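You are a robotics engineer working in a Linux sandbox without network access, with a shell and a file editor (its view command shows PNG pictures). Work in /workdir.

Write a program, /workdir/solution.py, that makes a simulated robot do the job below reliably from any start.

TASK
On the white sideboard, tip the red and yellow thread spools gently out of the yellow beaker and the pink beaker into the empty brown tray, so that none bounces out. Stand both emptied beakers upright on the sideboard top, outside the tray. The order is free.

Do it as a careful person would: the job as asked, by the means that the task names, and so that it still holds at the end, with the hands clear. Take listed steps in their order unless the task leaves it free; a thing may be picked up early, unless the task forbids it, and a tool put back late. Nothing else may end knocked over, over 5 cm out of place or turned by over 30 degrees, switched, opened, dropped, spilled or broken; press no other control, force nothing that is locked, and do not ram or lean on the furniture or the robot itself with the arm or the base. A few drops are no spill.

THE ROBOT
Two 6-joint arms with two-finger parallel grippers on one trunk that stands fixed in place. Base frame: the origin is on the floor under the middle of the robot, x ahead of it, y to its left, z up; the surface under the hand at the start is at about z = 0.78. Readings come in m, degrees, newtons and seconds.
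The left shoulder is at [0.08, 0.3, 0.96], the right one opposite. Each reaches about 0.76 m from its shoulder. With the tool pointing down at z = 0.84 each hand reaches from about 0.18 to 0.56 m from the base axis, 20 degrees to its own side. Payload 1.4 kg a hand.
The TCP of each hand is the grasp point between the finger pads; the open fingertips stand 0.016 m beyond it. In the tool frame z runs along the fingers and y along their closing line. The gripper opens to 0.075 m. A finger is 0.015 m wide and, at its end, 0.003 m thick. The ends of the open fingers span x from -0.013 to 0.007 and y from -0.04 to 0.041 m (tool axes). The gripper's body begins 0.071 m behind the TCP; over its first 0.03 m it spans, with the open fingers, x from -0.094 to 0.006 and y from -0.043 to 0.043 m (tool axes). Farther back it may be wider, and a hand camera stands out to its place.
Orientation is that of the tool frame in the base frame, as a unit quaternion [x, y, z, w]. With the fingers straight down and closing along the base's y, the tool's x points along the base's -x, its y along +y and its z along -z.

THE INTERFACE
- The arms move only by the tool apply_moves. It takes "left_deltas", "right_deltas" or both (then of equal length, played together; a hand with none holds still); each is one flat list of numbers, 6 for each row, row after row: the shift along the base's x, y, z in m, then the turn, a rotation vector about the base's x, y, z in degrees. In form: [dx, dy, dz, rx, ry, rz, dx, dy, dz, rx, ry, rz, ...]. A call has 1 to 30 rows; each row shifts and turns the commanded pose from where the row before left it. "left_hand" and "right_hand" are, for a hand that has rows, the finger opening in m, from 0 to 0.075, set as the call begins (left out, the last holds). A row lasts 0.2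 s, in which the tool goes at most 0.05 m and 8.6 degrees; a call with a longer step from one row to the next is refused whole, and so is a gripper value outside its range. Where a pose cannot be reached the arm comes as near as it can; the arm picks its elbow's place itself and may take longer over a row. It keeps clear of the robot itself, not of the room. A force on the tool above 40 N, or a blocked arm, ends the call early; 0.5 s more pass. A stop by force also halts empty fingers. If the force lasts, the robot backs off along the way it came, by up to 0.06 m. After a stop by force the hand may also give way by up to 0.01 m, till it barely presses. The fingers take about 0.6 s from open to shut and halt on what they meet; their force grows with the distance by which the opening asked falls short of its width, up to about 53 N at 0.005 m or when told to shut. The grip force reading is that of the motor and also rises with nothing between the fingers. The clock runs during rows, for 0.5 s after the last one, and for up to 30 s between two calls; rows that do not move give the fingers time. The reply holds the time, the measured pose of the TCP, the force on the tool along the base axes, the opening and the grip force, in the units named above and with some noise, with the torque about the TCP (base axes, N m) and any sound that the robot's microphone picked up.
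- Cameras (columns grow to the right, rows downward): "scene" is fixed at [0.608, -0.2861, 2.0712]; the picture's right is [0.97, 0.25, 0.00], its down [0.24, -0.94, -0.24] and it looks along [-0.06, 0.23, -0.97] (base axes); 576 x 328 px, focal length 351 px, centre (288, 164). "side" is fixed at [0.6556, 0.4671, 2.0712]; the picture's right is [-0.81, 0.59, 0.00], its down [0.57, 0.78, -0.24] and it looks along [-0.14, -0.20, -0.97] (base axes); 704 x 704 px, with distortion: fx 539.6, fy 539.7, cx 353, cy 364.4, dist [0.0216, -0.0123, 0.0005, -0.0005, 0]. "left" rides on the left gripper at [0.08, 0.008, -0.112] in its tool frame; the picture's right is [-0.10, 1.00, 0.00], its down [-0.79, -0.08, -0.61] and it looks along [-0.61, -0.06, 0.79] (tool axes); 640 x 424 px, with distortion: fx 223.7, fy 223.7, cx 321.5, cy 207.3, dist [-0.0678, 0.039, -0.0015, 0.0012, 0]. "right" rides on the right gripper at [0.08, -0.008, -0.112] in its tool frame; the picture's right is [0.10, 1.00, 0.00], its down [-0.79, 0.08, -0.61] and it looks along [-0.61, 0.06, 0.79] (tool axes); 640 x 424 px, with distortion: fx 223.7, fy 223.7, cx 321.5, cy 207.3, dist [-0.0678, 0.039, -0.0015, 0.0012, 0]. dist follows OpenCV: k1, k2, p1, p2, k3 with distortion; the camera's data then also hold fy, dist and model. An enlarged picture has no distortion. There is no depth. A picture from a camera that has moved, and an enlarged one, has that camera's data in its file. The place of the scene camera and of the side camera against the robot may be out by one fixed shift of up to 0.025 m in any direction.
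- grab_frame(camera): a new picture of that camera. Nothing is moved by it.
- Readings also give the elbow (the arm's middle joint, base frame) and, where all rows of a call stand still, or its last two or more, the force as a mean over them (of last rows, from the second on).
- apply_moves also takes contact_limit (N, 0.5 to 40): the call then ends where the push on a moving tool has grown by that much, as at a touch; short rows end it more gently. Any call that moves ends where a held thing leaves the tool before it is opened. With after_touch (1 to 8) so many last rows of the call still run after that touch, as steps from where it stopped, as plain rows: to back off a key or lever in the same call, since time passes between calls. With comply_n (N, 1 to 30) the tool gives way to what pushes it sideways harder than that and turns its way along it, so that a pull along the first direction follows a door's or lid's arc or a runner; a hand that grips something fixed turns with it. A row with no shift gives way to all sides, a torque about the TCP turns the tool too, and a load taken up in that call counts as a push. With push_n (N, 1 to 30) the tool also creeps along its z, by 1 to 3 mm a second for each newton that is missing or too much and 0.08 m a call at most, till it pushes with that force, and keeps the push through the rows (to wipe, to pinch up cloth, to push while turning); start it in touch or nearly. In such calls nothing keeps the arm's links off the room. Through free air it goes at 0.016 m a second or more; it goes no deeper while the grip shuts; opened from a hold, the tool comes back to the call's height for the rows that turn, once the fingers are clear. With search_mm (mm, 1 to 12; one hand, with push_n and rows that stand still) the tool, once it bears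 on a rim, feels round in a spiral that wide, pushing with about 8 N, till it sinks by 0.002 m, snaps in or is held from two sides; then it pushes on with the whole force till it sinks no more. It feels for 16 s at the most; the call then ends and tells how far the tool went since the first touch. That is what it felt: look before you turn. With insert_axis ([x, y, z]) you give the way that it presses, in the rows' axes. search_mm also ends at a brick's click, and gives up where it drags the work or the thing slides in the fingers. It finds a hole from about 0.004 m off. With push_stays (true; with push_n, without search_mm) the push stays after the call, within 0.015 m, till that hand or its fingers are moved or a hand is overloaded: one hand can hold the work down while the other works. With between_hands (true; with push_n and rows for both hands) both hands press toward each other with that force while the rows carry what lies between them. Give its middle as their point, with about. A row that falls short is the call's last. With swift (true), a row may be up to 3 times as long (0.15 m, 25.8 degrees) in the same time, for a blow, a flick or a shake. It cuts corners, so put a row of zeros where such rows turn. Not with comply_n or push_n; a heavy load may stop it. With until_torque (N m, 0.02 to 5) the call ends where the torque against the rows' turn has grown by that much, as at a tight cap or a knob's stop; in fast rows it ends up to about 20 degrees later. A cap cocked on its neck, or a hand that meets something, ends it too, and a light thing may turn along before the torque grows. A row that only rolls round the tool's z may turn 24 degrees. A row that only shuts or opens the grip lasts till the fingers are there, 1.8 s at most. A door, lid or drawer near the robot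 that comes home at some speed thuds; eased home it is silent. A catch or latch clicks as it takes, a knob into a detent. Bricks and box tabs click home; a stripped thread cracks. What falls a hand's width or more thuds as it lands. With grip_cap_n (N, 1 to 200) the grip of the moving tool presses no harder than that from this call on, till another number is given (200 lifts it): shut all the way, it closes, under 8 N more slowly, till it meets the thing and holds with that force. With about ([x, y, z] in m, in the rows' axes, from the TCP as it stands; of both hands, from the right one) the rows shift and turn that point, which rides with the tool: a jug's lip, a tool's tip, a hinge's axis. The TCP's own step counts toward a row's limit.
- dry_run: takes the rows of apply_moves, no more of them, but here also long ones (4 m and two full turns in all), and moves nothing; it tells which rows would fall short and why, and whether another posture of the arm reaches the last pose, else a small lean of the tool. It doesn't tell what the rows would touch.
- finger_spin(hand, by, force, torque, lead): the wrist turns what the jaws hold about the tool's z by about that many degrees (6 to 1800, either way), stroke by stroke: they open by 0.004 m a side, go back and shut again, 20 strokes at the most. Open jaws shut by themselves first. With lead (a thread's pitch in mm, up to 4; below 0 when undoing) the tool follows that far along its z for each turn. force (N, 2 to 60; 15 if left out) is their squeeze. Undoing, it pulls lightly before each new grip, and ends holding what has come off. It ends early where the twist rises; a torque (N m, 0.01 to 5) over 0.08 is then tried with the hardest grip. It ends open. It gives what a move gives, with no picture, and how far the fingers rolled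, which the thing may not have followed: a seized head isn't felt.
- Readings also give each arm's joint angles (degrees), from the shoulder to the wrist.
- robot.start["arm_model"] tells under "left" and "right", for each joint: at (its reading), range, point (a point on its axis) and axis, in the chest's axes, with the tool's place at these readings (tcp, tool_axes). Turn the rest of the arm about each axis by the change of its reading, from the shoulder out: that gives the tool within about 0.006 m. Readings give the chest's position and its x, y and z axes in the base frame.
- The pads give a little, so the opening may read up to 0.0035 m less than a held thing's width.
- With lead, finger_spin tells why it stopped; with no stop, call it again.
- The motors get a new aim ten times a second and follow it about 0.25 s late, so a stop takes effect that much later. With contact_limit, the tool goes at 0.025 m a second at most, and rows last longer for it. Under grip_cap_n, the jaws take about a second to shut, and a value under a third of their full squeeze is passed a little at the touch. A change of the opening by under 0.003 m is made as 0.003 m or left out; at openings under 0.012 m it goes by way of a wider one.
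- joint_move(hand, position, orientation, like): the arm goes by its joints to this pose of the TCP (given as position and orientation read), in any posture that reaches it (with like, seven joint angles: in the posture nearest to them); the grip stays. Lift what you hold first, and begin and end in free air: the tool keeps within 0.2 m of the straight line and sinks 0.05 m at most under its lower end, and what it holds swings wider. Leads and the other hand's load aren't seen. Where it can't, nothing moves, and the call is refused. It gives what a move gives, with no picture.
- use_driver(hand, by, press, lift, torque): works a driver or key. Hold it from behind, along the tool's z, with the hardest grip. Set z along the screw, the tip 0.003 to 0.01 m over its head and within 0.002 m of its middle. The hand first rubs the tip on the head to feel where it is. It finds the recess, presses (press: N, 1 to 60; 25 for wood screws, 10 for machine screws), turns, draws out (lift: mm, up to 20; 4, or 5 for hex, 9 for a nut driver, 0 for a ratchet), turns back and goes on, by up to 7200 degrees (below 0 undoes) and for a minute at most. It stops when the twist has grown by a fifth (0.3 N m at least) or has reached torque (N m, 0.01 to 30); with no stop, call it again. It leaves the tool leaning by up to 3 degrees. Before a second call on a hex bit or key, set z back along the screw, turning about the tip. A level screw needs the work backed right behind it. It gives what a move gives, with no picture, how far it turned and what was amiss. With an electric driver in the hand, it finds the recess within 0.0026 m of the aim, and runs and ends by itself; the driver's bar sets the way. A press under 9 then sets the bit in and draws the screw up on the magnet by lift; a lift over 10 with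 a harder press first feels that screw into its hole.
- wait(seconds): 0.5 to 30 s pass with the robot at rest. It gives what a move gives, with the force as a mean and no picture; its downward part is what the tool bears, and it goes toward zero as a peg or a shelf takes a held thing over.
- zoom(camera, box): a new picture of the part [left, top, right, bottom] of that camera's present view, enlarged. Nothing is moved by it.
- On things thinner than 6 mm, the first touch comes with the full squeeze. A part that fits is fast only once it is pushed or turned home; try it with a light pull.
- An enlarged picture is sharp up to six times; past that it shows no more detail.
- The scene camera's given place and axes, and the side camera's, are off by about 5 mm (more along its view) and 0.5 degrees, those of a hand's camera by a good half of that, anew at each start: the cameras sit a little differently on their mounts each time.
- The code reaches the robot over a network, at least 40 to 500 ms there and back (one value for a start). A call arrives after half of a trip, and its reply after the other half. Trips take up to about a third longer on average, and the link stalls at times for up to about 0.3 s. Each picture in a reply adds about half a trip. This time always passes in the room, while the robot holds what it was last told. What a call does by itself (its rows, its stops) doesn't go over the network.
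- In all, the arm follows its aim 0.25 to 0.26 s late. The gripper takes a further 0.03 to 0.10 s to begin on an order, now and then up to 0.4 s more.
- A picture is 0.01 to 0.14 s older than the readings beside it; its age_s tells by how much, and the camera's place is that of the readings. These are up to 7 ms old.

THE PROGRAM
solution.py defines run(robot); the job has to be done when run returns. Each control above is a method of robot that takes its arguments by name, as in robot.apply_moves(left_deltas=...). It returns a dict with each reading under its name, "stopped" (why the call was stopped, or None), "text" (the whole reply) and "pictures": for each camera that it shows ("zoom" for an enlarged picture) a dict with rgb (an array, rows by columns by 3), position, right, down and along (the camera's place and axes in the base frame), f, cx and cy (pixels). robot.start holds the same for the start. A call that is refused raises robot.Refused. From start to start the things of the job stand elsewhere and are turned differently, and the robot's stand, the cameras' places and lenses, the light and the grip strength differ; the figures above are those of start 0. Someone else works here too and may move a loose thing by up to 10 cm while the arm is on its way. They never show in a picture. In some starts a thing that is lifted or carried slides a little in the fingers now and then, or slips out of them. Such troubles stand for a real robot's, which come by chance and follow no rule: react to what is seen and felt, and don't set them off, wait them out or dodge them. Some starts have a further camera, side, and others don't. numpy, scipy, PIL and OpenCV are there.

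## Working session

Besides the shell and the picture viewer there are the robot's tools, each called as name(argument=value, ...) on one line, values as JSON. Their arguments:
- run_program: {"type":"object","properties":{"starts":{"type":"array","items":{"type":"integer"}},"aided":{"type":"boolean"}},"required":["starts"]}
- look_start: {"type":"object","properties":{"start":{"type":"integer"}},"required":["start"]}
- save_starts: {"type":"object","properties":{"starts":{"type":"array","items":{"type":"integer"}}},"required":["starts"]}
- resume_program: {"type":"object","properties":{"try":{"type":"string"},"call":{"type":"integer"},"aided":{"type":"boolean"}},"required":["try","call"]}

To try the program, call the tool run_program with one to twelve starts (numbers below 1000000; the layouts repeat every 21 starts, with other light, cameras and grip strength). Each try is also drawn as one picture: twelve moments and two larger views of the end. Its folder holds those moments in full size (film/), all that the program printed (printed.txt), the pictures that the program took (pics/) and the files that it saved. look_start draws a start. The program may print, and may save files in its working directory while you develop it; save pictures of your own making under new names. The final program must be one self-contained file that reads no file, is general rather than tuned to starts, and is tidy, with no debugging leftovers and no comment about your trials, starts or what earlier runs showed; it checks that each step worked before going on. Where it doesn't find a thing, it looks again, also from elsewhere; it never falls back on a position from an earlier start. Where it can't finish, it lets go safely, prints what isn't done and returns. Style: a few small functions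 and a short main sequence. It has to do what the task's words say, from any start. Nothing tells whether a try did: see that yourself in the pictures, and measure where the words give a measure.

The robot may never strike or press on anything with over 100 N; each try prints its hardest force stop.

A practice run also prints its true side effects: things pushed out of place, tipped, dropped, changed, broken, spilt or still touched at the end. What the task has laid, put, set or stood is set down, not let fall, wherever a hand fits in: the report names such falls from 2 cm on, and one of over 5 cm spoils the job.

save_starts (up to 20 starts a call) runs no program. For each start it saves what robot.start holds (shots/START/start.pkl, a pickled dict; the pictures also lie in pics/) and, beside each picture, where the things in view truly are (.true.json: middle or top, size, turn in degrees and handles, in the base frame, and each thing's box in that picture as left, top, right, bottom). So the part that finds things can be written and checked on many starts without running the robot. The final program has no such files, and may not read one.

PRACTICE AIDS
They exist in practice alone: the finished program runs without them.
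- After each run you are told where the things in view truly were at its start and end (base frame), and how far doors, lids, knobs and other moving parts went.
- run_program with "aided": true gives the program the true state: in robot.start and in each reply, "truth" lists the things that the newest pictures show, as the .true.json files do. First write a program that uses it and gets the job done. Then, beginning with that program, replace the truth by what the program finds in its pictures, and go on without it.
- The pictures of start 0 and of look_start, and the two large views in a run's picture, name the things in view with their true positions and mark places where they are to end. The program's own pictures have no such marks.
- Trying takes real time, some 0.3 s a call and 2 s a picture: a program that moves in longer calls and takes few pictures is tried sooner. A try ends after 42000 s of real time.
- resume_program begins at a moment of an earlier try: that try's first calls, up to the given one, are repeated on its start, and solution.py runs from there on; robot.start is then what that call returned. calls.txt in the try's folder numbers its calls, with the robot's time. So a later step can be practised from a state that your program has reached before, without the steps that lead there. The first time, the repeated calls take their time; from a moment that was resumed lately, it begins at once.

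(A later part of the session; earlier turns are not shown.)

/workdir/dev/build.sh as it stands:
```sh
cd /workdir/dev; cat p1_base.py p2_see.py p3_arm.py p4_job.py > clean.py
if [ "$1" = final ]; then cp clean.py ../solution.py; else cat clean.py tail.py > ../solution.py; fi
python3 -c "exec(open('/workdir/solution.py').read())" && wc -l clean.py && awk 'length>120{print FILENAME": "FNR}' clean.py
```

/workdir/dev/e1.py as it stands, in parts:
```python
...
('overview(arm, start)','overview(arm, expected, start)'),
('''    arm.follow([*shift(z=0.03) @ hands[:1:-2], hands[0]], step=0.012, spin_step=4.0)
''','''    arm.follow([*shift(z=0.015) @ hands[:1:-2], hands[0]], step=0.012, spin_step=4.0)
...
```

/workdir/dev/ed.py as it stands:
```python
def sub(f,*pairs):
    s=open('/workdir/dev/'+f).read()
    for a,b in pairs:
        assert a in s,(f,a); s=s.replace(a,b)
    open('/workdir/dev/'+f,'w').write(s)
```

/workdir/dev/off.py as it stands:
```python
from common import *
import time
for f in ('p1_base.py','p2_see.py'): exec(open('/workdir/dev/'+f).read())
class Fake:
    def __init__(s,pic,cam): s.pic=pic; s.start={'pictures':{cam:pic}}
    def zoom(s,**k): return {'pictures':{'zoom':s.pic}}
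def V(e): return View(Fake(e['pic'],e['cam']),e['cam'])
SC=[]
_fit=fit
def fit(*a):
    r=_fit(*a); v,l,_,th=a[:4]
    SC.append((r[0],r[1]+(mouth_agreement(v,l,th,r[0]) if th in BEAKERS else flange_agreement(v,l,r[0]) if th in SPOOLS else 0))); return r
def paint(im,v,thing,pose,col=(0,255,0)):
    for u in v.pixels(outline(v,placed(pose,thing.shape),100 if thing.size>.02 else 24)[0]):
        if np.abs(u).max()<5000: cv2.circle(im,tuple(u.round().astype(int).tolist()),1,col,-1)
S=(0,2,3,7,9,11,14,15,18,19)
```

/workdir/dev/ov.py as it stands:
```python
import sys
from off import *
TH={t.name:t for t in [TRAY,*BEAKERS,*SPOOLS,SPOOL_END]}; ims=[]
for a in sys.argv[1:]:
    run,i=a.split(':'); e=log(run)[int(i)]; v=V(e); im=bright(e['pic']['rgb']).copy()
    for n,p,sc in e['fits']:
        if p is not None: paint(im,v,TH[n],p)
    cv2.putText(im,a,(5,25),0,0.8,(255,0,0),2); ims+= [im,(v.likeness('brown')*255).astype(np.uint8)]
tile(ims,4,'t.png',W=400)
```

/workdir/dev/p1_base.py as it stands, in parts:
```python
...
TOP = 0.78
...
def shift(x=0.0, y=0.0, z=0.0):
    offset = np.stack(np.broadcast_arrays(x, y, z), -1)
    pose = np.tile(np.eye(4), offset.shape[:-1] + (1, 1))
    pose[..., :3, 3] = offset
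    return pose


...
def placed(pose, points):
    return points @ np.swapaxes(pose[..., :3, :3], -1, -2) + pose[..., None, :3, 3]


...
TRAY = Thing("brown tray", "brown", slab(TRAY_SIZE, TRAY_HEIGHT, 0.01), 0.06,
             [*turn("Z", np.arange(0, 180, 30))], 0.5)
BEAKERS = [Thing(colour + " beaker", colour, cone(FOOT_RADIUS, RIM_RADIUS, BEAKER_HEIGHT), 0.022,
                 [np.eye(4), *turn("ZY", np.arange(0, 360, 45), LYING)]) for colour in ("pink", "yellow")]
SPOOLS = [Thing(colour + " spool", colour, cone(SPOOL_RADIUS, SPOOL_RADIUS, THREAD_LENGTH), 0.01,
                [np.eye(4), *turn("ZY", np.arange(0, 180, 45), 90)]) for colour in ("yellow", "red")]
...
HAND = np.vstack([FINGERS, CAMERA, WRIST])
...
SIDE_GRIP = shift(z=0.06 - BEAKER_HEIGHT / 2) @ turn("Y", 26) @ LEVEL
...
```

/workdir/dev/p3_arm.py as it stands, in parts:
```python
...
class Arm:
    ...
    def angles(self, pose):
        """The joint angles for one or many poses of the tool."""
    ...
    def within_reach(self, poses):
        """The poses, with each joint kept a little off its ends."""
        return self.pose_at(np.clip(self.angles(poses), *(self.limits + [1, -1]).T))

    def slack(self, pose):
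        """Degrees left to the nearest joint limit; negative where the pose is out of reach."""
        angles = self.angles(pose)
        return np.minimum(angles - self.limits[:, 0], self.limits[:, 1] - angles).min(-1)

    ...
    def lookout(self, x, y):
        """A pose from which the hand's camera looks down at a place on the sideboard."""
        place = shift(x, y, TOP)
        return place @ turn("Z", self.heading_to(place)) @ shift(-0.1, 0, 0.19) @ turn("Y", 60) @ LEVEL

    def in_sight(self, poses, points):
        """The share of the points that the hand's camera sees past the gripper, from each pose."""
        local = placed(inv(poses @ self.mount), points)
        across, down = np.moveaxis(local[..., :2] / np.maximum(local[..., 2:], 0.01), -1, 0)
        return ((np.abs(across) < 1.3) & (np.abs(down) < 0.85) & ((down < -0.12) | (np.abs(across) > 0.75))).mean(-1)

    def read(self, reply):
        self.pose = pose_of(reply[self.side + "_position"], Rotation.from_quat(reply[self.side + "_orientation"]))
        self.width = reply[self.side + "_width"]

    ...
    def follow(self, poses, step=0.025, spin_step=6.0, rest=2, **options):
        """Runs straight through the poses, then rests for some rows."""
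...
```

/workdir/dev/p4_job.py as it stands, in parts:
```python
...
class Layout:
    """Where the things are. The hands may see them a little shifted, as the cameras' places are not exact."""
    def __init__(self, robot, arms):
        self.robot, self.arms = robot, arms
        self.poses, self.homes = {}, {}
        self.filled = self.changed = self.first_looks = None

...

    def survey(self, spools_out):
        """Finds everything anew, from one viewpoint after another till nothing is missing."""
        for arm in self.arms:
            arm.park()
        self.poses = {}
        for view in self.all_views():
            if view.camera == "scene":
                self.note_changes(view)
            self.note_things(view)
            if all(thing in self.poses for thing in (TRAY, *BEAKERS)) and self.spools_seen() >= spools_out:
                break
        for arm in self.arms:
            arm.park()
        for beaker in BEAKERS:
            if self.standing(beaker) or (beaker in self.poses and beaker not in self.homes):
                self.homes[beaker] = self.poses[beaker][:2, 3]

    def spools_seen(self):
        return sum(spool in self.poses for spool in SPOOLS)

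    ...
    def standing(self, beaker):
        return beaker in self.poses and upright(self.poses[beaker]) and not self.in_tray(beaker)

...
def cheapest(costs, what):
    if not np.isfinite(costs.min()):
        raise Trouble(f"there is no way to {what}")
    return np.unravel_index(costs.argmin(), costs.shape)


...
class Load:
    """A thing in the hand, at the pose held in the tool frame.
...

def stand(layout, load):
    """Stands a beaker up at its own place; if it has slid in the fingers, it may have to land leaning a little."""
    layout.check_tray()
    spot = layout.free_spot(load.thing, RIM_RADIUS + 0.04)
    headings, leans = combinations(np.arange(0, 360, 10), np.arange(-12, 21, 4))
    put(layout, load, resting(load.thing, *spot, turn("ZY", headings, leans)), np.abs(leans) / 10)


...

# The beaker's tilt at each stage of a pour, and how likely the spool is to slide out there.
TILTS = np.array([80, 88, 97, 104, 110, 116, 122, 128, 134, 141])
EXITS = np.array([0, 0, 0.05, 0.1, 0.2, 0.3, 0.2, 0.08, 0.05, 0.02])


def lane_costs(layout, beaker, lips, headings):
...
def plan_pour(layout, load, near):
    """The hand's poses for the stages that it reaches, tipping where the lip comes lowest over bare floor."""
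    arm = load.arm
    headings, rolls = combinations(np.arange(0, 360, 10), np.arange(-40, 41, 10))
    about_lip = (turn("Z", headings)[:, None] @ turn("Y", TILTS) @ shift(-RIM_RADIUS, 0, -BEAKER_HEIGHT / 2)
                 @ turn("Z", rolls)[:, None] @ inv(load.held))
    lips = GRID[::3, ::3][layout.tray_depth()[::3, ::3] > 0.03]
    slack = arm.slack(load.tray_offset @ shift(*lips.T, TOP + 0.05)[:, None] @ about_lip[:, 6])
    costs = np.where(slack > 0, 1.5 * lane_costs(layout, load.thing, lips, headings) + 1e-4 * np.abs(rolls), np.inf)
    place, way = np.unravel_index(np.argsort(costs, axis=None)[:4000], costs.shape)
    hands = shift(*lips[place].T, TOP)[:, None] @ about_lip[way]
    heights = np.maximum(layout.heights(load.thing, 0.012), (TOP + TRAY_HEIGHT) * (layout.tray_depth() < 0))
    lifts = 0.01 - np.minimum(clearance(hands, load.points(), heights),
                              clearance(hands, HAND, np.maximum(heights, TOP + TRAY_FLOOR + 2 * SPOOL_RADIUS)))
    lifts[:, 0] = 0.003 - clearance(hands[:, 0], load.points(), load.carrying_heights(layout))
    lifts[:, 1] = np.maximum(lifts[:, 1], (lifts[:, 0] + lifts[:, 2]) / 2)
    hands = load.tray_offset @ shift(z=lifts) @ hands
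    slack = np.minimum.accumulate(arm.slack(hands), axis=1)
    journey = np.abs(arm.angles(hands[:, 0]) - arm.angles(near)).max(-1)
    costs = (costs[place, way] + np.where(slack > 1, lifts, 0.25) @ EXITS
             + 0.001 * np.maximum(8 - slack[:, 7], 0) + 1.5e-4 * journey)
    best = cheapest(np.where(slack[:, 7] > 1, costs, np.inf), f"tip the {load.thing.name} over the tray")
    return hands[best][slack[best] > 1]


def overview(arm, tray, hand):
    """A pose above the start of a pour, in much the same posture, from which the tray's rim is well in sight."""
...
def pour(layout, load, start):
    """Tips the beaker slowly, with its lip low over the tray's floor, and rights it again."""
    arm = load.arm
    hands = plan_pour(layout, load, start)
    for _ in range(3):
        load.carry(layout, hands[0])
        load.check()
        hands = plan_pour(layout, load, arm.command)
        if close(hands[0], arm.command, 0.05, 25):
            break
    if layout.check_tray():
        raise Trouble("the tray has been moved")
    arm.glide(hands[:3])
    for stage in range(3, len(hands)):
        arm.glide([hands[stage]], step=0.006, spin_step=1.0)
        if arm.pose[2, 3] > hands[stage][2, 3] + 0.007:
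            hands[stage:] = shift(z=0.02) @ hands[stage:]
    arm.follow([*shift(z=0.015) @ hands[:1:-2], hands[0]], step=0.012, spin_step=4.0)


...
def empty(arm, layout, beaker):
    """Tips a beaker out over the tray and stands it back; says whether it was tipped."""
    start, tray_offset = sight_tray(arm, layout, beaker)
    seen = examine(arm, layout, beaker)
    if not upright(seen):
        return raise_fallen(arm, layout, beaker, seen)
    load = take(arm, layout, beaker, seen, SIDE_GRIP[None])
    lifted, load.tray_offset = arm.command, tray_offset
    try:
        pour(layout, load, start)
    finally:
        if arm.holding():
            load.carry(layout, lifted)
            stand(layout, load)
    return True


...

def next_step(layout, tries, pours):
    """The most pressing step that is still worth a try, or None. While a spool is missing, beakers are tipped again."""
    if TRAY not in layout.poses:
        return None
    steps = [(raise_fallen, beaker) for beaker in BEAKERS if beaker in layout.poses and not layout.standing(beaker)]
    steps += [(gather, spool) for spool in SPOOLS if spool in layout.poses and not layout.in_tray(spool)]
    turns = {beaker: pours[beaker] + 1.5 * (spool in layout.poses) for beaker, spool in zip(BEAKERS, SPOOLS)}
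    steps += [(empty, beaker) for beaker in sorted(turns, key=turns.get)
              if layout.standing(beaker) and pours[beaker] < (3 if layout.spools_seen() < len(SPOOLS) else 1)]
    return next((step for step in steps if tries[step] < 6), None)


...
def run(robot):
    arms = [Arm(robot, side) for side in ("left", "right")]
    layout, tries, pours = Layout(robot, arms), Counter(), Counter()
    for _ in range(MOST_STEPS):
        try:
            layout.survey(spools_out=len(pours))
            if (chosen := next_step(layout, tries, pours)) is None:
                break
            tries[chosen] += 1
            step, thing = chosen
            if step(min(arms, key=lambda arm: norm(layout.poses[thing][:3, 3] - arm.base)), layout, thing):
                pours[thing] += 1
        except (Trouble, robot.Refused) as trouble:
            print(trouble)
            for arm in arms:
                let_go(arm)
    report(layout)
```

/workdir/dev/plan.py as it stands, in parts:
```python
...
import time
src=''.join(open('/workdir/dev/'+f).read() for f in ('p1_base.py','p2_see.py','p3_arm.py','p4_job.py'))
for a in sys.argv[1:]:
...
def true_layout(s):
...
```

```bash
cd /workdir/dev && cat > e2.py <<'E'
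from ed import sub
sub('p4_job.py',
('shift(z=0.015) @ hands[:1:-2]','shift(z=0.03) @ hands[:1:-2]'),
('''        self.poses, self.homes = {}, {}
''','''        self.poses, self.homes, self.pours = {}, {}, Counter()
'''),
('def survey(self, spools_out):','def survey(self):'),
('self.spools_seen() >= spools_out:','self.spools_seen() >= len(self.pours):'),
('''# The beaker's tilt at each stage of a pour, and how likely the spool is to slide out there.
TILTS = np.array([80, 88, 97, 104, 110, 116, 122, 128, 134, 141])
EXITS = np.array([0, 0, 0.05, 0.1, 0.2, 0.3, 0.2, 0.08, 0.05, 0.02])
''','''# The beaker's tilt at each stage of a pour, and how likely the spool is to slide out there.
TILTS = np.array([80, 88, 97, 104, 110, 116, 122, 128, 134, 141])
EXITS = np.array([0, 0, 0.05, 0.1, 0.2, 0.3, 0.2, 0.08, 0.05, 0.02])
USUAL_STAGES = 8  # the steeper ones are for a spool that has stayed in
'''),
('''    slack = np.minimum.accumulate(arm.slack(hands), axis=1)
''','''    slack = np.minimum.accumulate(arm.slack(hands), axis=1)
    stages = len(TILTS) if layout.pours[load.thing] else USUAL_STAGES
    usual_slack = slack[:, USUAL_STAGES - 1]
'''),
('''             + 0.001 * np.maximum(8 - slack[:, 7], 0) + 1.5e-4 * journey)
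    best = cheapest(np.where(slack[:, 7] > 1, costs, np.inf), f"tip the {load.thing.name} over the tray")
    return hands[best][slack[best] > 1]
''','''             + 0.001 * np.maximum(8 - slack[:, stages - 1], 0) + 1.5e-4 * journey)
    best = cheapest(np.where(usual_slack > 1, costs, np.inf), f"tip the {load.thing.name} over the tray")
    return hands[best][slack[best] > 1][:stages]
'''),
('''    arm.follow([*shift(z=0.03) @ hands[:1:-2]''','''    layout.pours[load.thing] += 1
    arm.follow([*shift(z=0.03) @ hands[:1:-2]'''),
('"""Tips a beaker out over the tray and stands it back; says whether it was tipped."""','"""Tips a beaker out over the tray and stands it back."""'),
('''            stand(layout, load)
    return True
''','''            stand(layout, load)
'''),
('def next_step(layout, tries, pours):','def next_step(layout, tries):'),
('''    turns = {beaker: pours[beaker] + 1.5 * (spool in layout.poses) for beaker, spool in zip(BEAKERS, SPOOLS)}
    steps += [(empty, beaker) for beaker in sorted(turns, key=turns.get)
              if layout.standing(beaker) and pours[beaker] < (3 if layout.spools_seen() < len(SPOOLS) else 1)]
''','''    turns = {beaker: layout.pours[beaker] + 1.5 * (spool in layout.poses) for beaker, spool in zip(BEAKERS, SPOOLS)}
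    steps += [(empty, beaker) for beaker in sorted(turns, key=turns.get)
              if layout.standing(beaker) and layout.pours[beaker] < (3 if layout.spools_seen() < len(SPOOLS) else 1)]
'''),
('''    layout, tries, pours = Layout(robot, arms), Counter(), Counter()''','''    layout, tries = Layout(robot, arms), Counter()'''),
('layout.survey(spools_out=len(pours))','layout.survey()'),
('next_step(layout, tries, pours))','next_step(layout, tries))'),
('''            if step(min(arms, key=lambda arm: norm(layout.poses[thing][:3, 3] - arm.base)), layout, thing):
                pours[thing] += 1
''','''            step(min(arms, key=lambda arm: norm(layout.poses[thing][:3, 3] - arm.base)), layout, thing)
'''))
E
python3 e2.py && sh build.sh && python3 plan.py -q && cat > ovt.py <<'E'
import sys; sys.argv=['x']
exec(open('plan.py').read().split("if __name__")[0])
for s in range(21):
    arms,lay=true_layout(s); out=[]
    for arm,b in zip(arms,BEAKERS):
        load=Load(arm,b,inv(SIDE_GRIP),np.eye(4)); h=plan_pour(lay,load,arm.lookout(*lay.poses[b][:2,3]))
        o=overview(arm,lay.poses[TRAY],h[0]); c=placed(lay.poses[TRAY],TRAY.shape[-16::4]); rim=np.vstack(np.linspace(c,np.roll(c,1,0),12,endpoint=False))
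        assert np.allclose(arm.within_reach(o),o,atol=1e-6)
        out.append(f"{arm.in_sight(shift(z=.08)@h[0],rim):.2f}->{arm.in_sight(o,rim):.2f} d{((o-h[0])[:3,3]*100).round()} j{(arm.angles(o)-arm.angles(h[5])).round()} low{placed(o,HAND)[:,2].min()-TOP:.2f}")
    print(s,*out,sep=' | ')
print(TRAY.shape[-16::4])
E
python3 ovt.py
```

```text
955 clean.py
mean lip 0.0436 max 0.0594
0 | 0.33->0.58 d[-9.  3.  8.] j[ 15. -35.   8.  20. -46.  18.] low0.17 | 0.46->0.50 d[ 0. -3.  8.] j[  5. -10. -22.  34. -26.   2.] low0.16
1 | 0.33->0.46 d[0. 9. 8.] j[ -1. -14. -18.  37.  36.   1.] low0.17 | 0.23->0.58 d[-9.  3.  8.] j[ -1. -15. -16.  36.  36.   2.] low0.17
2 | 0.46->0.58 d[3. 6. 8.] j[ -4. -11. -18.  32.  43.  16.] low0.15 | 0.44->0.62 d[-6.  0.  8.] j[ -7. -18.  -8.  26.  36.  -6.] low0.17
3 | 0.35->0.62 d[0. 9. 8.] j[  1. -20.  -1.  22.  26.   1.] low0.16 | 0.31->0.71 d[-9. -9.  8.] j[ 10. -41.  15.  19. -46.  13.] low0.17
4 | 0.27->0.60 d[-9.  0.  8.] j[  4. -23.  -2.  27. -36.   2.] low0.17 | 0.25->0.46 d[ 0. -9.  8.] j[  1. -13. -20.  39. -36.  -2.] low0.17
5 | 0.52->0.69 d[-6.  0.  8.] j[  3. -18.  -4.  20. -26.   3.] low0.16 | 0.50->0.50 d[-3.  0.  8.] j[ 13. -18. -12.  23. -36.  15.] low0.17
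6 | 0.46->0.54 d[3. 6. 8.] j[ -4. -12. -18.  34.  43.  17.] low0.15 | 0.27->0.62 d[-9.  0.  8.] j[ -9. -21. -11.  39.  46.  -5.] low0.17
7 | 0.42->0.50 d[3. 9. 8.] j[ -2. -18.  -7.  25.  45.  10.] low0.16 | 0.25->0.58 d[-9.  0.  8.] j[ -9. -24.  -4.  30.  46.  -7.] low0.17
8 | 0.46->0.54 d[0. 6. 8.] j[ -8. -16. -22.  39.  46.   6.] low0.19 | 0.25->0.58 d[-9.  0.  8.] j[ -5. -28.   1.  26.  36.  -5.] low0.17
9 | 0.48->0.58 d[3. 9. 8.] j[ -2. -19.  -5.  21.  45.   9.] low0.16 | 0.33->0.58 d[-9. -3.  8.] j[-12. -29.   5.  25.  46. -11.] low0.17
10 | 0.27->0.56 d[-9.  0.  8.] j[  9. -25.  -2.  28. -46.   7.] low0.17 | 0.46->0.50 d[ 0. -3.  8.] j[  5.  -9. -23.  37. -26.   1.] low0.16
11 | 0.35->0.62 d[0. 9. 8.] j[ -1. -12. -19.  37.  36.   2.] low0.17 | 0.27->0.62 d[-3. -9.  8.] j[  6. -26.  -1.  24. -46.   7.] low0.17
12 | 0.42->0.56 d[0. 6. 8.] j[  1.  -9. -17.  31.  16.   4.] low0.16 | 0.44->0.52 d[-3. -3.  8.] j[  6. -19.  -6.  22. -26.   7.] low0.16
13 | 0.27->0.60 d[-9.  3.  8.] j[ 13. -29.   3.  27. -46.  11.] low0.17 | 0.46->0.56 d[ 0. -6.  8.] j[  7. -22.  -0.  21. -46.  -5.] low0.16
14 | 0.46->0.48 d[-3.  3.  8.] j[ -9.  -8. -29.  44.  36.  -4.] low0.17 | 0.48->0.52 d[-3. -3.  8.] j[  9.  -9. -25.  40. -36.   5.] low0.17
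15 | 0.52->0.60 d[0. 3. 8.] j[ -9. -16.  -9.  27.  46.  12.] low0.15 | 0.38->0.56 d[-3. -6.  8.] j[ -1. -19.   1.  17. -16.  -0.] low0.16
16 | 0.52->0.67 d[3. 6. 8.] j[ -4. -23.   4.  15.  43.  12.] low0.15 | 0.25->0.60 d[-9.  0.  8.] j[ -6. -26.  -2.  31.  36.  -3.] low0.17
17 | 0.27->0.46 d[0. 9. 8.] j[ -4. -11. -25.  46.  46.   7.] low0.16 | 0.27->0.48 d[-6.  3.  8.] j[ -7.  -9. -28.  39.  47.   1.] low0.16
18 | 0.48->0.50 d[0. 3. 8.] j[ -5.  -6. -30.  40.  26.  -1.] low0.16 | 0.38->0.52 d[0. 0. 8.] j[  8.  -7. -25.  29. -26.   9.] low0.16
19 | 0.31->0.65 d[3. 9. 8.] j[ -9. -28.  11.   8.  66.   1.] low0.16 | 0.33->0.62 d[-3. -9.  8.] j[  1. -20.  -7.  29. -36.   0.] low0.17
20 | 0.35->0.50 d[0. 3. 8.] j[ 10. -11. -16.  24. -27.  10.] low0.16 | 0.31->0.65 d[-6. -9.  8.] j[  8. -34.   9.  20. -46.  10.] low0.17
[[ 0.14980785  0.0919509   0.02      ]
 [-0.1419509   0.09980785  0.02      ]
 [-0.14980785 -0.0919509   0.02      ]
 [ 0.1419509  -0.09980785  0.02      ]]
```

run_program(starts=[20,21,23,25,29,35,38,41], aided=true)

```text
start 20: the program ran to its end; ended at 189 s after 88 calls; force stops 0; side effects: none; picture: runs/014_start20/film.png
truly, at the start (base frame, m): plastic beaker middle [0.52, -0.25, 0.823], turned 0.0 degrees; catch-all tray middle [0.504, -0.06, 0.8], turned 2.0 degrees; thread spool middle [0.52, -0.25, 0.809], turned 0.0 degrees; sideboard top top [0.652, 0.045, 0.78], turned -90.0 degrees; plastic beaker middle [0.52, 0.25, 0.823], turned 0.0 degrees; toothbrush middle [0.451, 0.41, 0.787], turned -30.0 degrees; hand sanitiser bottle middle [0.41, -0.495, 0.83], turned -60.0 degrees; hand wipes pack middle [0.505, 0.52, 0.85], turned -15.0 degrees; baby wipes pack middle [0.505, 0.52, 0.807], turned 160.0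 degrees; baby oil bottle middle [0.6, -0.47, 0.868], turned 0.0 degrees; sticky notes pack middle [0.542, -0.017, 0.795], turned 92.0 degrees; cotton pads pack middle [0.695, 0.462, 0.825], turned -5.0 degrees; carved money toad middle [0.735, 0.35, 0.845], turned 0.0 degrees; ballpoint pen middle [0.45, 0.637, 0.784], turned 5.0 degrees; tape roll middle [0.71, 0.15, 0.792], turned 0.0 degrees; card wallet case middle [0.73, -0.47, 0.791], turned 0.0 degrees
truly, at the end (base frame, m): plastic beaker middle [0.522, -0.25, 0.823], turned 8.0 degrees; catch-all tray middle [0.504, -0.06, 0.8], turned 2.0 degrees; thread spool middle [0.427, -0.103, 0.798], turned 173.0 degrees; sideboard top top [0.652, 0.045, 0.78], turned -90.0 degrees; plastic beaker middle [0.527, 0.248, 0.823], turned 0.0 degrees; thread spool middle [0.476, 0.005, 0.798], turned 159.0 degrees; hand sanitiser bottle middle [0.41, -0.495, 0.83], turned -60.0 degrees; ballpoint pen middle [0.45, 0.637, 0.784], turned 5.0 degrees; hand wipes pack middle [0.505, 0.52, 0.85], turned -15.0 degrees; toothbrush middle [0.451, 0.41, 0.787], turned -30.0 degrees; baby wipes pack middle [0.505, 0.52, 0.807], turned 160.0 degrees
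truly, parts that move: sideboard near door turns from 0 (shut) to 100 (open) degrees: 0 at the start, 0 to 0 on the way, 0 at the end; sideboard top drawer slides from 0 (shut) to 363 (open) mm: 0 at the start, 0 to 0 on the way, 0 at the end; sideboard second drawer slides from 0 (shut) to 363 (open) mm: 0 at the start, 0 to 0 on the way, 0 at the end
Done: both spools are in the tray, both beakers stand.

start 21: the program ran to its end; ended at 221 s after 90 calls; force stops 0; side effects: none; picture: runs/014_start21/film.png
truly, at the start (base frame, m): plastic beaker middle [0.52, -0.2, 0.823], turned 0.0 degrees; catch-all tray middle [0.475, 0.098, 0.8], turned -93.0 degrees; thread spool middle [0.52, -0.2, 0.809], turned 0.0 degrees; sideboard top top [0.652, 0.095, 0.78], turned -90.0 degrees; plastic beaker middle [0.52, 0.3, 0.823], turned 0.0 degrees; thread spool middle [0.52, 0.3, 0.809], turned 0.0 degrees; hand sanitiser bottle middle [0.41, -0.445, 0.83], turned -60.0 degrees; toothbrush middle [0.451, 0.46, 0.787], turned -30.0 degrees; baby oil bottle middle [0.6, -0.42, 0.868], turned 0.0 degrees; sticky notes pack middle [0.515, 0.056, 0.795], turned -3.0 degrees; hand wipes pack middle [0.505, 0.57, 0.85], turned -15.0 degrees; baby wipes pack middle [0.505, 0.57, 0.807], turned 160.0 degrees; tape roll middle [0.71, 0.2, 0.792], turned 0.0 degrees; carved money toad middle [0.735, 0.4, 0.845], turned 0.0 degrees; card wallet case middle [0.73, -0.42, 0.791], turned 0.0 degrees; cotton pads pack middle [0.695, 0.512, 0.825], turned -5.0 degrees
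truly, at the end (base frame, m): plastic beaker middle [0.527, -0.197, 0.823], turned 1.0 degrees; catch-all tray middle [0.475, 0.098, 0.8], turned -93.0 degrees; thread spool middle [0.439, -0.031, 0.809], turned 157.0 degrees; sideboard top top [0.652, 0.095, 0.78], turned -90.0 degrees; plastic beaker middle [0.527, 0.318, 0.823], turned 7.0 degrees; thread spool middle [0.473, 0.113, 0.808], turned 66.0 degrees; hand sanitiser bottle middle [0.41, -0.445, 0.83], turned -60.0 degrees; toothbrush middle [0.451, 0.46, 0.787], turned -30.0 degrees; ballpoint pen middle [0.45, 0.687, 0.784], turned 5.0 degrees; hand wipes pack middle [0.505, 0.57, 0.85], turned -15.0 degrees; baby wipes pack middle [0.505, 0.57, 0.807], turned 160.0 degrees
truly, parts that move: sideboard near door turns from 0 (shut) to 100 (open) degrees: 0 at the start, 0 to 0 on the way, 0 at the end; sideboard top drawer slides from 0 (shut) to 363 (open) mm: 0 at the start, 0 to 0 on the way, 0 at the end; sideboard second drawer slides from 0 (shut) to 363 (open) mm: 0 at the start, 0 to 0 on the way, 0 at the end
Done: both spools are in the tray, both beakers stand.

start 23: the program ran to its end; ended at 220 s after 88 calls; force stops 0; side effects: none; picture: runs/014_start23/film.png
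truly, at the start (base frame, m): plastic beaker middle [0.57, -0.3, 0.823], turned 0.0 degrees; catch-all tray middle [0.563, -0.041, 0.8], turned 80.0 degrees; thread spool middle [0.57, -0.3, 0.809], turned 0.0 degrees; sideboard top top [0.702, -0.005, 0.78], turned -90.0 degrees; plastic beaker middle [0.57, 0.2, 0.823], turned 0.0 degrees; thread spool middle [0.57, 0.2, 0.809], turned 0.0 degrees; toothbrush middle [0.501, 0.36, 0.787], turned -30.0 degrees; hand sanitiser bottle middle [0.46, -0.545, 0.83], turned -60.0 degrees; hand wipes pack middle [0.555, 0.47, 0.85], turned -15.0 degrees; baby wipes pack middle [0.555, 0.47, 0.807], turned 160.0 degrees; ballpoint pen middle [0.5, 0.587, 0.784], turned 5.0 degrees; sticky notes pack middle [0.528, 0.005, 0.795], turned 170.0 degrees; baby oil bottle middle [0.65, -0.52, 0.868], turned 0.0 degrees; cotton pads pack middle [0.745, 0.412, 0.825], turned -5.0 degrees; carved money toad middle [0.785, 0.3, 0.845], turned 0.0 degrees; sideboard far door middle [0.453, 0.405, 0.48], turned to 0.0 degrees (shut 0.0, open 100.0)
truly, at the end (base frame, m): plastic beaker middle [0.582, -0.301, 0.823], turned 0.0 degrees; catch-all tray middle [0.563, -0.041, 0.8], turned 80.0 degrees; thread spool middle [0.527, -0.169, 0.809], turned 125.0 degrees; sideboard top top [0.702, -0.005, 0.78], turned -90.0 degrees; plastic beaker middle [0.574, 0.198, 0.823], turned -1.0 degrees; thread spool middle [0.634, -0.074, 0.798], turned -11.0 degrees; hand sanitiser bottle middle [0.46, -0.545, 0.83], turned -60.0 degrees
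truly, parts that move: sideboard far door turns from 0 (shut) to 100 (open) degrees: 0 at the start, 0 to 0 on the way, 0 at the end; sideboard top drawer slides from 0 (shut) to 363 (open) mm: 0 at the start, 0 to 0 on the way, 0 at the end; sideboard second drawer slides from 0 (shut) to 363 (open) mm: 0 at the start, 0 to 0 on the way, 0 at the end; sideboard near door turns from 0 (shut) to 100 (open) degrees: 0 at the start, 0 to 0 on the way, 0 at the end
Done: both spools are in the tray, both beakers stand.

start 25: the program ran to its end; ended at 230 s after 89 calls; force stops 0; side effects: none; picture: runs/014_start25/film.png
truly, at the start (base frame, m): plastic beaker middle [0.47, -0.25, 0.823], turned 0.0 degrees; catch-all tray middle [0.468, -0.038, 0.8], turned -97.0 degrees; thread spool middle [0.47, -0.25, 0.809], turned 0.0 degrees; sideboard top top [0.602, 0.045, 0.78], turned -90.0 degrees; plastic beaker middle [0.47, 0.25, 0.823], turned 0.0 degrees; thread spool middle [0.47, 0.25, 0.809], turned 0.0 degrees; toothbrush middle [0.401, 0.41, 0.787], turned -30.0 degrees; hand sanitiser bottle middle [0.36, -0.495, 0.83], turned -60.0 degrees; baby oil bottle middle [0.55, -0.47, 0.868], turned 0.0 degrees; hand wipes pack middle [0.455, 0.52, 0.85], turned -15.0 degrees; baby wipes pack middle [0.455, 0.52, 0.807], turned 160.0 degrees; sticky notes pack middle [0.505, -0.083, 0.795], turned -7.0 degrees; carved money toad middle [0.685, 0.35, 0.845], turned 0.0 degrees; cotton pads pack middle [0.645, 0.462, 0.825], turned -5.0 degrees; tape roll middle [0.66, 0.15, 0.792], turned 0.0 degrees; card wallet case middle [0.68, -0.47, 0.791], turned 0.0 degrees
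truly, at the end (base frame, m): plastic beaker middle [0.48, -0.257, 0.823], turned -13.0 degrees; catch-all tray middle [0.468, -0.038, 0.8], turned -97.0 degrees; thread spool middle [0.456, 0.0, 0.809], turned -161.0 degrees; sideboard top top [0.602, 0.045, 0.78], turned -90.0 degrees; plastic beaker middle [0.482, 0.25, 0.823], turned 6.0 degrees; thread spool middle [0.401, -0.026, 0.798], turned 138.0 degrees; hand sanitiser bottle middle [0.36, -0.495, 0.83], turned -60.0 degrees; ballpoint pen middle [0.4, 0.637, 0.784], turned 5.0 degrees; hand wipes pack middle [0.455, 0.52, 0.85], turned -15.0 degrees; toothbrush middle [0.401, 0.41, 0.787], turned -30.0 degrees; baby wipes pack middle [0.455, 0.52, 0.807], turned 160.0 degrees
truly, parts that move: sideboard near door turns from 0 (shut) to 100 (open) degrees: 0 at the start, 0 to 0 on the way, 0 at the end; sideboard top drawer slides from 0 (shut) to 363 (open) mm: 0 at the start, 0 to 0 on the way, 0 at the end
Done: both spools are in the tray, both beakers stand.

start 29: the program ran to its end; ended at 230 s after 88 calls; force stops 0; side effects: none; picture: runs/014_start29/film.png
truly, at the start (base frame, m): plastic beaker middle [0.47, -0.25, 0.823], turned 0.0 degrees; catch-all tray middle [0.475, -0.049, 0.8], turned 90.0 degrees; thread spool middle [0.47, -0.25, 0.809], turned 0.0 degrees; sideboard top top [0.602, 0.045, 0.78], turned -90.0 degrees; plastic beaker middle [0.47, 0.25, 0.823], turned 0.0 degrees; thread spool middle [0.47, 0.25, 0.809], turned 0.0 degrees; toothbrush middle [0.401, 0.41, 0.787], turned -30.0 degrees; hand sanitiser bottle middle [0.36, -0.495, 0.83], turned -60.0 degrees; baby oil bottle middle [0.55, -0.47, 0.868], turned 0.0 degrees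; hand wipes pack middle [0.455, 0.52, 0.85], turned -15.0 degrees; baby wipes pack middle [0.455, 0.52, 0.807], turned 160.0 degrees; carved money toad middle [0.685, 0.35, 0.845], turned 0.0 degrees; cotton pads pack middle [0.645, 0.462, 0.825], turned -5.0 degrees; sticky notes pack middle [0.433, -0.009, 0.795], turned -180.0 degrees; tape roll middle [0.66, 0.15, 0.792], turned 0.0 degrees; card wallet case middle [0.68, -0.47, 0.791], turned 0.0 degrees
truly, at the end (base frame, m): plastic beaker middle [0.483, -0.267, 0.823], turned 3.0 degrees; catch-all tray middle [0.475, -0.049, 0.8], turned 90.0 degrees; thread spool middle [0.45, -0.145, 0.809], turned 129.0 degrees; sideboard top top [0.602, 0.045, 0.78], turned -90.0 degrees; plastic beaker middle [0.479, 0.25, 0.823], turned 2.0 degrees; thread spool middle [0.506, -0.105, 0.798], turned -76.0 degrees; hand sanitiser bottle middle [0.36, -0.495, 0.83], turned -60.0 degrees; ballpoint pen middle [0.4, 0.637, 0.784], turned 5.0 degrees; hand wipes pack middle [0.455, 0.52, 0.85], turned -15.0 degrees; toothbrush middle [0.401, 0.41, 0.787], turned -30.0 degrees; baby wipes pack middle [0.455, 0.52, 0.807], turned 160.0 degrees
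truly, parts that move: sideboard near door turns from 0 (shut) to 100 (open) degrees: 0 at the start, 0 to 0 on the way, 0 at the end; sideboard top drawer slides from 0 (shut) to 363 (open) mm: 0 at the start, 0 to 0 on the way, 0 at the end
Done: both spools are in the tray, both beakers stand.

start 35: the program ran to its end; ended at 205 s after 91 calls; force stops 0; side effects: none; picture: runs/014_start35/film.png
truly, at the start (base frame, m): plastic beaker middle [0.57, -0.25, 0.823], turned 0.0 degrees; catch-all tray middle [0.551, -0.001, 0.8], turned -71.0 degrees; thread spool middle [0.57, -0.25, 0.809], turned 0.0 degrees; sideboard top top [0.702, 0.045, 0.78], turned -90.0 degrees; plastic beaker middle [0.57, 0.25, 0.823], turned 0.0 degrees; thread spool middle [0.57, 0.25, 0.809], turned 0.0 degrees; toothbrush middle [0.501, 0.41, 0.787], turned -30.0 degrees; hand sanitiser bottle middle [0.46, -0.495, 0.83], turned -60.0 degrees; hand wipes pack middle [0.555, 0.52, 0.85], turned -15.0 degrees; baby wipes pack middle [0.555, 0.52, 0.807], turned 160.0 degrees; baby oil bottle middle [0.65, -0.47, 0.868], turned 0.0 degrees; sticky notes pack middle [0.604, -0.025, 0.795], turned 19.0 degrees; ballpoint pen middle [0.5, 0.637, 0.784], turned 5.0 degrees; cotton pads pack middle [0.745, 0.462, 0.825], turned -5.0 degrees; carved money toad middle [0.785, 0.35, 0.845], turned 0.0 degrees; tape roll middle [0.76, 0.15, 0.792], turned 0.0 degrees
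truly, at the end (base frame, m): plastic beaker middle [0.575, -0.248, 0.823], turned 1.0 degrees; catch-all tray middle [0.551, 0.0, 0.8], turned -71.0 degrees; thread spool middle [0.495, -0.085, 0.809], turned 159.0 degrees; sideboard top top [0.702, 0.045, 0.78], turned -90.0 degrees; plastic beaker middle [0.581, 0.245, 0.823], turned 4.0 degrees; thread spool middle [0.591, 0.035, 0.798], turned 97.0 degrees; hand sanitiser bottle middle [0.46, -0.495, 0.83], turned -60.0 degrees
truly, parts that move: sideboard near door turns from 0 (shut) to 100 (open) degrees: 0 at the start, 0 to 0 on the way, 0 at the end; sideboard top drawer slides from 0 (shut) to 363 (open) mm: 0 at the start, 0 to 0 on the way, 0 at the end; sideboard second drawer slides from 0 (shut) to 363 (open) mm: 0 at the start, 0 to 0 on the way, 0 at the end
there is no way to set the pink beaker down
Done: both spools are in the tray, both beakers stand.

start 38: the program ran to its end; ended at 204 s after 90 calls; force stops 0; side effects: none; picture: runs/014_start38/film.png
truly, at the start (base frame, m): plastic beaker middle [0.52, -0.25, 0.823], turned 0.0 degrees; catch-all tray middle [0.519, 0.029, 0.8], turned 101.0 degrees; thread spool middle [0.52, -0.25, 0.809], turned 0.0 degrees; sideboard top top [0.652, 0.045, 0.78], turned -90.0 degrees; plastic beaker middle [0.52, 0.25, 0.823], turned 0.0 degrees; thread spool middle [0.52, 0.25, 0.809], turned 0.0 degrees; toothbrush middle [0.451, 0.41, 0.787], turned -30.0 degrees; hand sanitiser bottle middle [0.41, -0.495, 0.83], turned -60.0 degrees; hand wipes pack middle [0.505, 0.52, 0.85], turned -15.0 degrees; baby wipes pack middle [0.505, 0.52, 0.807], turned 160.0 degrees; sticky notes pack middle [0.47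, 0.06, 0.795], turned -169.0 degrees; baby oil bottle middle [0.6, -0.47, 0.868], turned 0.0 degrees; cotton pads pack middle [0.695, 0.462, 0.825], turned -5.0 degrees; carved money toad middle [0.735, 0.35, 0.845], turned 0.0 degrees; tape roll middle [0.71, 0.15, 0.792], turned 0.0 degrees; ballpoint pen middle [0.45, 0.637, 0.784], turned 5.0 degrees
truly, at the end (base frame, m): plastic beaker middle [0.527, -0.246, 0.823], turned 7.0 degrees; catch-all tray middle [0.519, 0.029, 0.8], turned 101.0 degrees; thread spool middle [0.483, -0.096, 0.809], turned 151.0 degrees; sideboard top top [0.652, 0.045, 0.78], turned -90.0 degrees; plastic beaker middle [0.53, 0.252, 0.823], turned -1.0 degrees; thread spool middle [0.574, 0.106, 0.798], turned 13.0 degrees; hand sanitiser bottle middle [0.41, -0.495, 0.83], turned -60.0 degrees; ballpoint pen middle [0.45, 0.637, 0.784], turned 5.0 degrees; hand wipes pack middle [0.505, 0.52, 0.85], turned -15.0 degrees; toothbrush middle [0.451, 0.41, 0.787], turned -30.0 degrees; baby wipes pack middle [0.505, 0.52, 0.807], turned 160.0 degrees
truly, parts that move: sideboard near door turns from 0 (shut) to 100 (open) degrees: 0 at the start, 0 to 0 on the way, 0 at the end; sideboard top drawer slides from 0 (shut) to 363 (open) mm: 0 at the start, 0 to 0 on the way, 0 at the end; sideboard second drawer slides from 0 (shut) to 363 (open) mm: 0 at the start, 0 to 0 on the way, 0 at the end
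Done: both spools are in the tray, both beakers stand.

start 41: the program ran to its end; ended at 194 s after 86 calls; force stops 0; side effects: none; picture: runs/014_start41/film.png
truly, at the start (base frame, m): plastic beaker middle [0.52, -0.25, 0.823], turned 0.0 degrees; catch-all tray middle [0.504, -0.06, 0.8], turned 2.0 degrees; thread spool middle [0.52, -0.25, 0.809], turned 0.0 degrees; sideboard top top [0.652, 0.045, 0.78], turned -90.0 degrees; plastic beaker middle [0.52, 0.25, 0.823], turned 0.0 degrees; thread spool middle [0.52, 0.25, 0.809], turned 0.0 degrees; toothbrush middle [0.451, 0.41, 0.787], turned -30.0 degrees; hand sanitiser bottle middle [0.41, -0.495, 0.83], turned -60.0 degrees; hand wipes pack middle [0.505, 0.52, 0.85], turned -15.0 degrees; baby wipes pack middle [0.505, 0.52, 0.807], turned 160.0 degrees; baby oil bottle middle [0.6, -0.47, 0.868], turned 0.0 degrees; sticky notes pack middle [0.542, -0.017, 0.795], turned 92.0 degrees; cotton pads pack middle [0.695, 0.462, 0.825], turned -5.0 degrees; carved money toad middle [0.735, 0.35, 0.845], turned 0.0 degrees; ballpoint pen middle [0.45, 0.637, 0.784], turned 5.0 degrees; tape roll middle [0.71, 0.15, 0.792], turned 0.0 degrees
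truly, at the end (base frame, m): plastic beaker middle [0.54, -0.25, 0.823], turned -4.0 degrees; catch-all tray middle [0.504, -0.06, 0.8], turned 2.0 degrees; thread spool middle [0.471, -0.093, 0.809], turned 146.0 degrees; sideboard top top [0.652, 0.045, 0.78], turned -90.0 degrees; plastic beaker middle [0.529, 0.246, 0.823], turned -1.0 degrees; thread spool middle [0.384, -0.03, 0.798], turned -139.0 degrees; hand sanitiser bottle middle [0.41, -0.495, 0.83], turned -60.0 degrees; ballpoint pen middle [0.45, 0.637, 0.784], turned 5.0 degrees; hand wipes pack middle [0.505, 0.52, 0.85], turned -15.0 degrees; toothbrush middle [0.451, 0.41, 0.787], turned -30.0 degrees; baby wipes pack middle [0.505, 0.52, 0.807], turned 160.0 degrees
truly, parts that move: sideboard near door turns from 0 (shut) to 100 (open) degrees: 0 at the start, 0 to 0 on the way, 0 at the end; sideboard top drawer slides from 0 (shut) to 363 (open) mm: 0 at the start, 0 to 0 on the way, 0 at the end; sideboard second drawer slides from 0 (shut) to 363 (open) mm: 0 at the start, 0 to 0 on the way, 0 at the end
Done: both spools are in the tray, both beakers stand.
```

```bash
cd /workdir/dev && python3 brief.py 014 | cut -c1-220; grep -h SHORT ../runs/014*/log.txt | head; grep -n -B32 -A8 "TROUBLE in put" ../runs/014_start35/log.txt | cut -c1-150
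```

```text
20 eP eY | out101@25 off[1,-5,-2] lag3 ; out117@42 off[11,5,5] lag0 | low 11,12 tray 0.97,1.01 ck 0.76 
21 eP eY | out99@31 off[-8,-7,-2] lag0 ; out117@52 off[3,1,-1] lag5 | low 16,13 tray 0.97,0.97 ck 0.33 
23 eP eY | out112@53 off[-3,0,-5] lag2 ; out118@50 off[-11,-5,-4] lag1 | low 15,13 tray 0.95,1.00 ck 0.36 
25 eP eY | out114@43 off[14,3,19] lag10 ; out114@36 off[-3,-6,-2] lag3 | low 13,16 tray 0.93,0.96 ck 0.25 
29 eP eY | out106@35 off[-3,1,-5] lag5 ; out107@32 off[-4,-1,-3] lag0 | low 14,13 tray 0.96,0.96 ck 0.31 
35 eP eY | out119@48 off[-9,-4,13] lag9 ; out116@46 off[-18,-3,-7] lag6 | low 73,13 tray 0.99,0.98 ck 0.52 
     TROUBLE in empty there is no way to set the pink beaker down
38 eP eY | out112@47 off[-4,1,-4] lag2 ; out112@39 off[-3,5,-3] lag1 | low 17,11 tray 1.01,0.99,0.97 ck 0.39 
41 eP eY | out108@33 off[4,-6,-7] lag3 ; out112@29 off[8,11,7] lag0 | low 13,18 tray 0.97,0.90 ck 0.28 
9-  plan at [520, 37] head 80 lip [22, 31, 41, 52, 63] slack 8
10-  #3 c9 left look/examine pink beaker 1.05 [556, 252, 816] tilt 0 err [-14, 2, -7] true tilt 0
11-take pink beaker c 9
12-  #4 c11 left look/take pink beaker 0.80 [562, 252, 808] tilt 1 err [-8, 2, -15] true tilt 0
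13-  glide -4,-1,-1 0,0,2
14-  #5 c14 left look/take pink beaker 0.86 [568, 253, 808] tilt 2 err [-2, 3, -15] true tilt 0
15-  glide 0,0,-1
16-  #6 c16 left look/take pink beaker 0.54 [572, 253, 809] tilt 3 err [2, 3, -14] true tilt 0
17-  glide 1,0,0
18-  #7 c20 left look/check pink beaker 0.53 [565, 254, 876] tilt 27 err [-2, 3, -14] true tilt 1
19-  held [-5, 0, -1] [23, -4] w 0.0642
20-pour c 20
21-  plan at [540, 50] head 70 lip [24, 23, 22, 22, 24] slack 11
22-  #8 c22 left look/check pink beaker 0.87 [525, 11, 881] tilt 64 err [-5, -1, 2] true tilt 60
23-  held [-2, -1, 0] [5, -1] w 0.0642
24-  plan at [496, 25] head 80 lip [31, 29, 31, 42, 53] slack 11
25-  #9 c24 left look/check pink beaker 0.78 [480, -18, 874] tilt 77 err [1, 1, 4] true tilt 75
26-  held [-2, -1, 1] [3, 0] w 0.0642
27-  plan at [508, 25] head 80 lip [23, 26, 37, 48, 58] slack 8
28-  #10 c25 scene fixed_views/check_tray brown tray 0.52 [556, 15, 800] tilt 0 err [5, 16, 0] true tilt 0
29-  #11 c26 scene tray_in/check_tray brown tray 0.69 [560, 17, 801] tilt 0 err [9, 18, 1] true tilt 0
30-  glide -2,0,2 -1,1,-12 0,1,-1
31-  tip 104 true 101 lag 2,-2,9 off [-4, -5, 6] spool (17, 106) f [0.7, -0.5, 0.9]
32-  tip 110 true 107 lag 1,0,-8 off [-7, -3, 9] spool (17, 112) f [4.4, -1.0, -1.2]
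33-  tip 116 true 113 lag -1,-1,-4 off [-9, -4, 13] spool (37, 121) f [4.3, -1.7, -1.6]
34-  tip 122 true 119 lag 0,-1,3 off [-10, -6, 19] spool (144, 90) f [0.3, -0.5, -0.3]
35-  tip 128 true 125 lag 1,-1,7 off [-9, -6, 23] spool (154, 90) f [-5.8, -0.7, 0.2]
36-  #12 c38 scene fixed_views/check_tray brown tray 0.83 [559, 19, 799] tilt 0 err [8, 19, -1] true tilt 0
37-  #13 c39 scene tray_in/check_tray brown tray 0.94 [559, 17, 802] tilt 0 err [8, 17, 2] true tilt 0
38-put c 39
39-  #14 c41 left look/check pink beaker 0.55 [569, 251, 885] tilt 26 err [-1, 3, -14] true tilt 6
40-  held [-4, 1, 1] [29, -6] w 0.0643
41:  TROUBLE in put there is no way to set the pink beaker down
42-  TROUBLE in empty there is no way to set the pink beaker down
43-let_go c 41
44-  STOP call 43 stopped in row 30 (left hand): the force on the tool changed by as much as was asked; the commanded pose now lies on the row's line,
45-  lowered 73 force [0.3, 0.0, -0.7] w 0.0643
46-let_go c 46
47-  #15 c47 scene fixed_views/all_views brown tray 0.86 [559, 18, 800] tilt 0 err [8, 18, 0] true tilt 0
48-  #16 c48 scene tray_in/note_things brown tray 0.91 [559, 18, 802] tilt 0 err [8, 18, 2] true tilt 0
49-  #15 c47 scene fixed_views/all_views pink beaker 1.07 [588, 265, 822] tilt 0 err [7, 20, -1] true tilt 0
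```

```bash
cd /workdir/dev && sed -i "s/v.likeness('brown')/v.likeness(TH[e['fits'][0][0]].colour)/" ov.py && python3 ov.py 014_start35:5 014_start35:6 014_start35:7 014_start35:14 010_start13:6 014_start35:8; grep -h -E "look/(take|check) pink" ../runs/014*/log.txt | awk '{printf "%s ", $7} END{print ""}';  grep -h -E "look/(take|check) yellow" ../runs/014*/log.txt | awk '{printf "%s ", $7} END{print ""}'
```

```text
0.91 0.92 0.76 0.80 0.87 0.77 0.87 0.80 0.64 0.77 0.77 0.73 0.94 0.93 0.80 0.80 0.89 0.79 0.80 0.79 0.63 0.58 0.80 0.66 0.91 0.91 0.67 0.86 0.91 0.85 0.80 0.86 0.54 0.53 0.87 0.78 0.55 0.96 0.97 0.75 0.68 0.86 0.68 0.86 0.84 0.64 0.73 0.54 0.60 
0.92 0.92 0.83 0.80 0.87 0.81 0.99 0.97 0.70 0.77 0.91 0.80 0.97 0.97 0.68 0.63 0.67 0.63 0.98 0.97 0.64 0.65 0.90 0.64 0.69 0.67 0.56 0.82 0.91 0.82 0.96 0.97 0.54 0.51 0.74 0.47 0.98 0.98 0.79 0.76 0.74 0.80 0.91 0.91 0.74 0.68 0.85 0.65 
```

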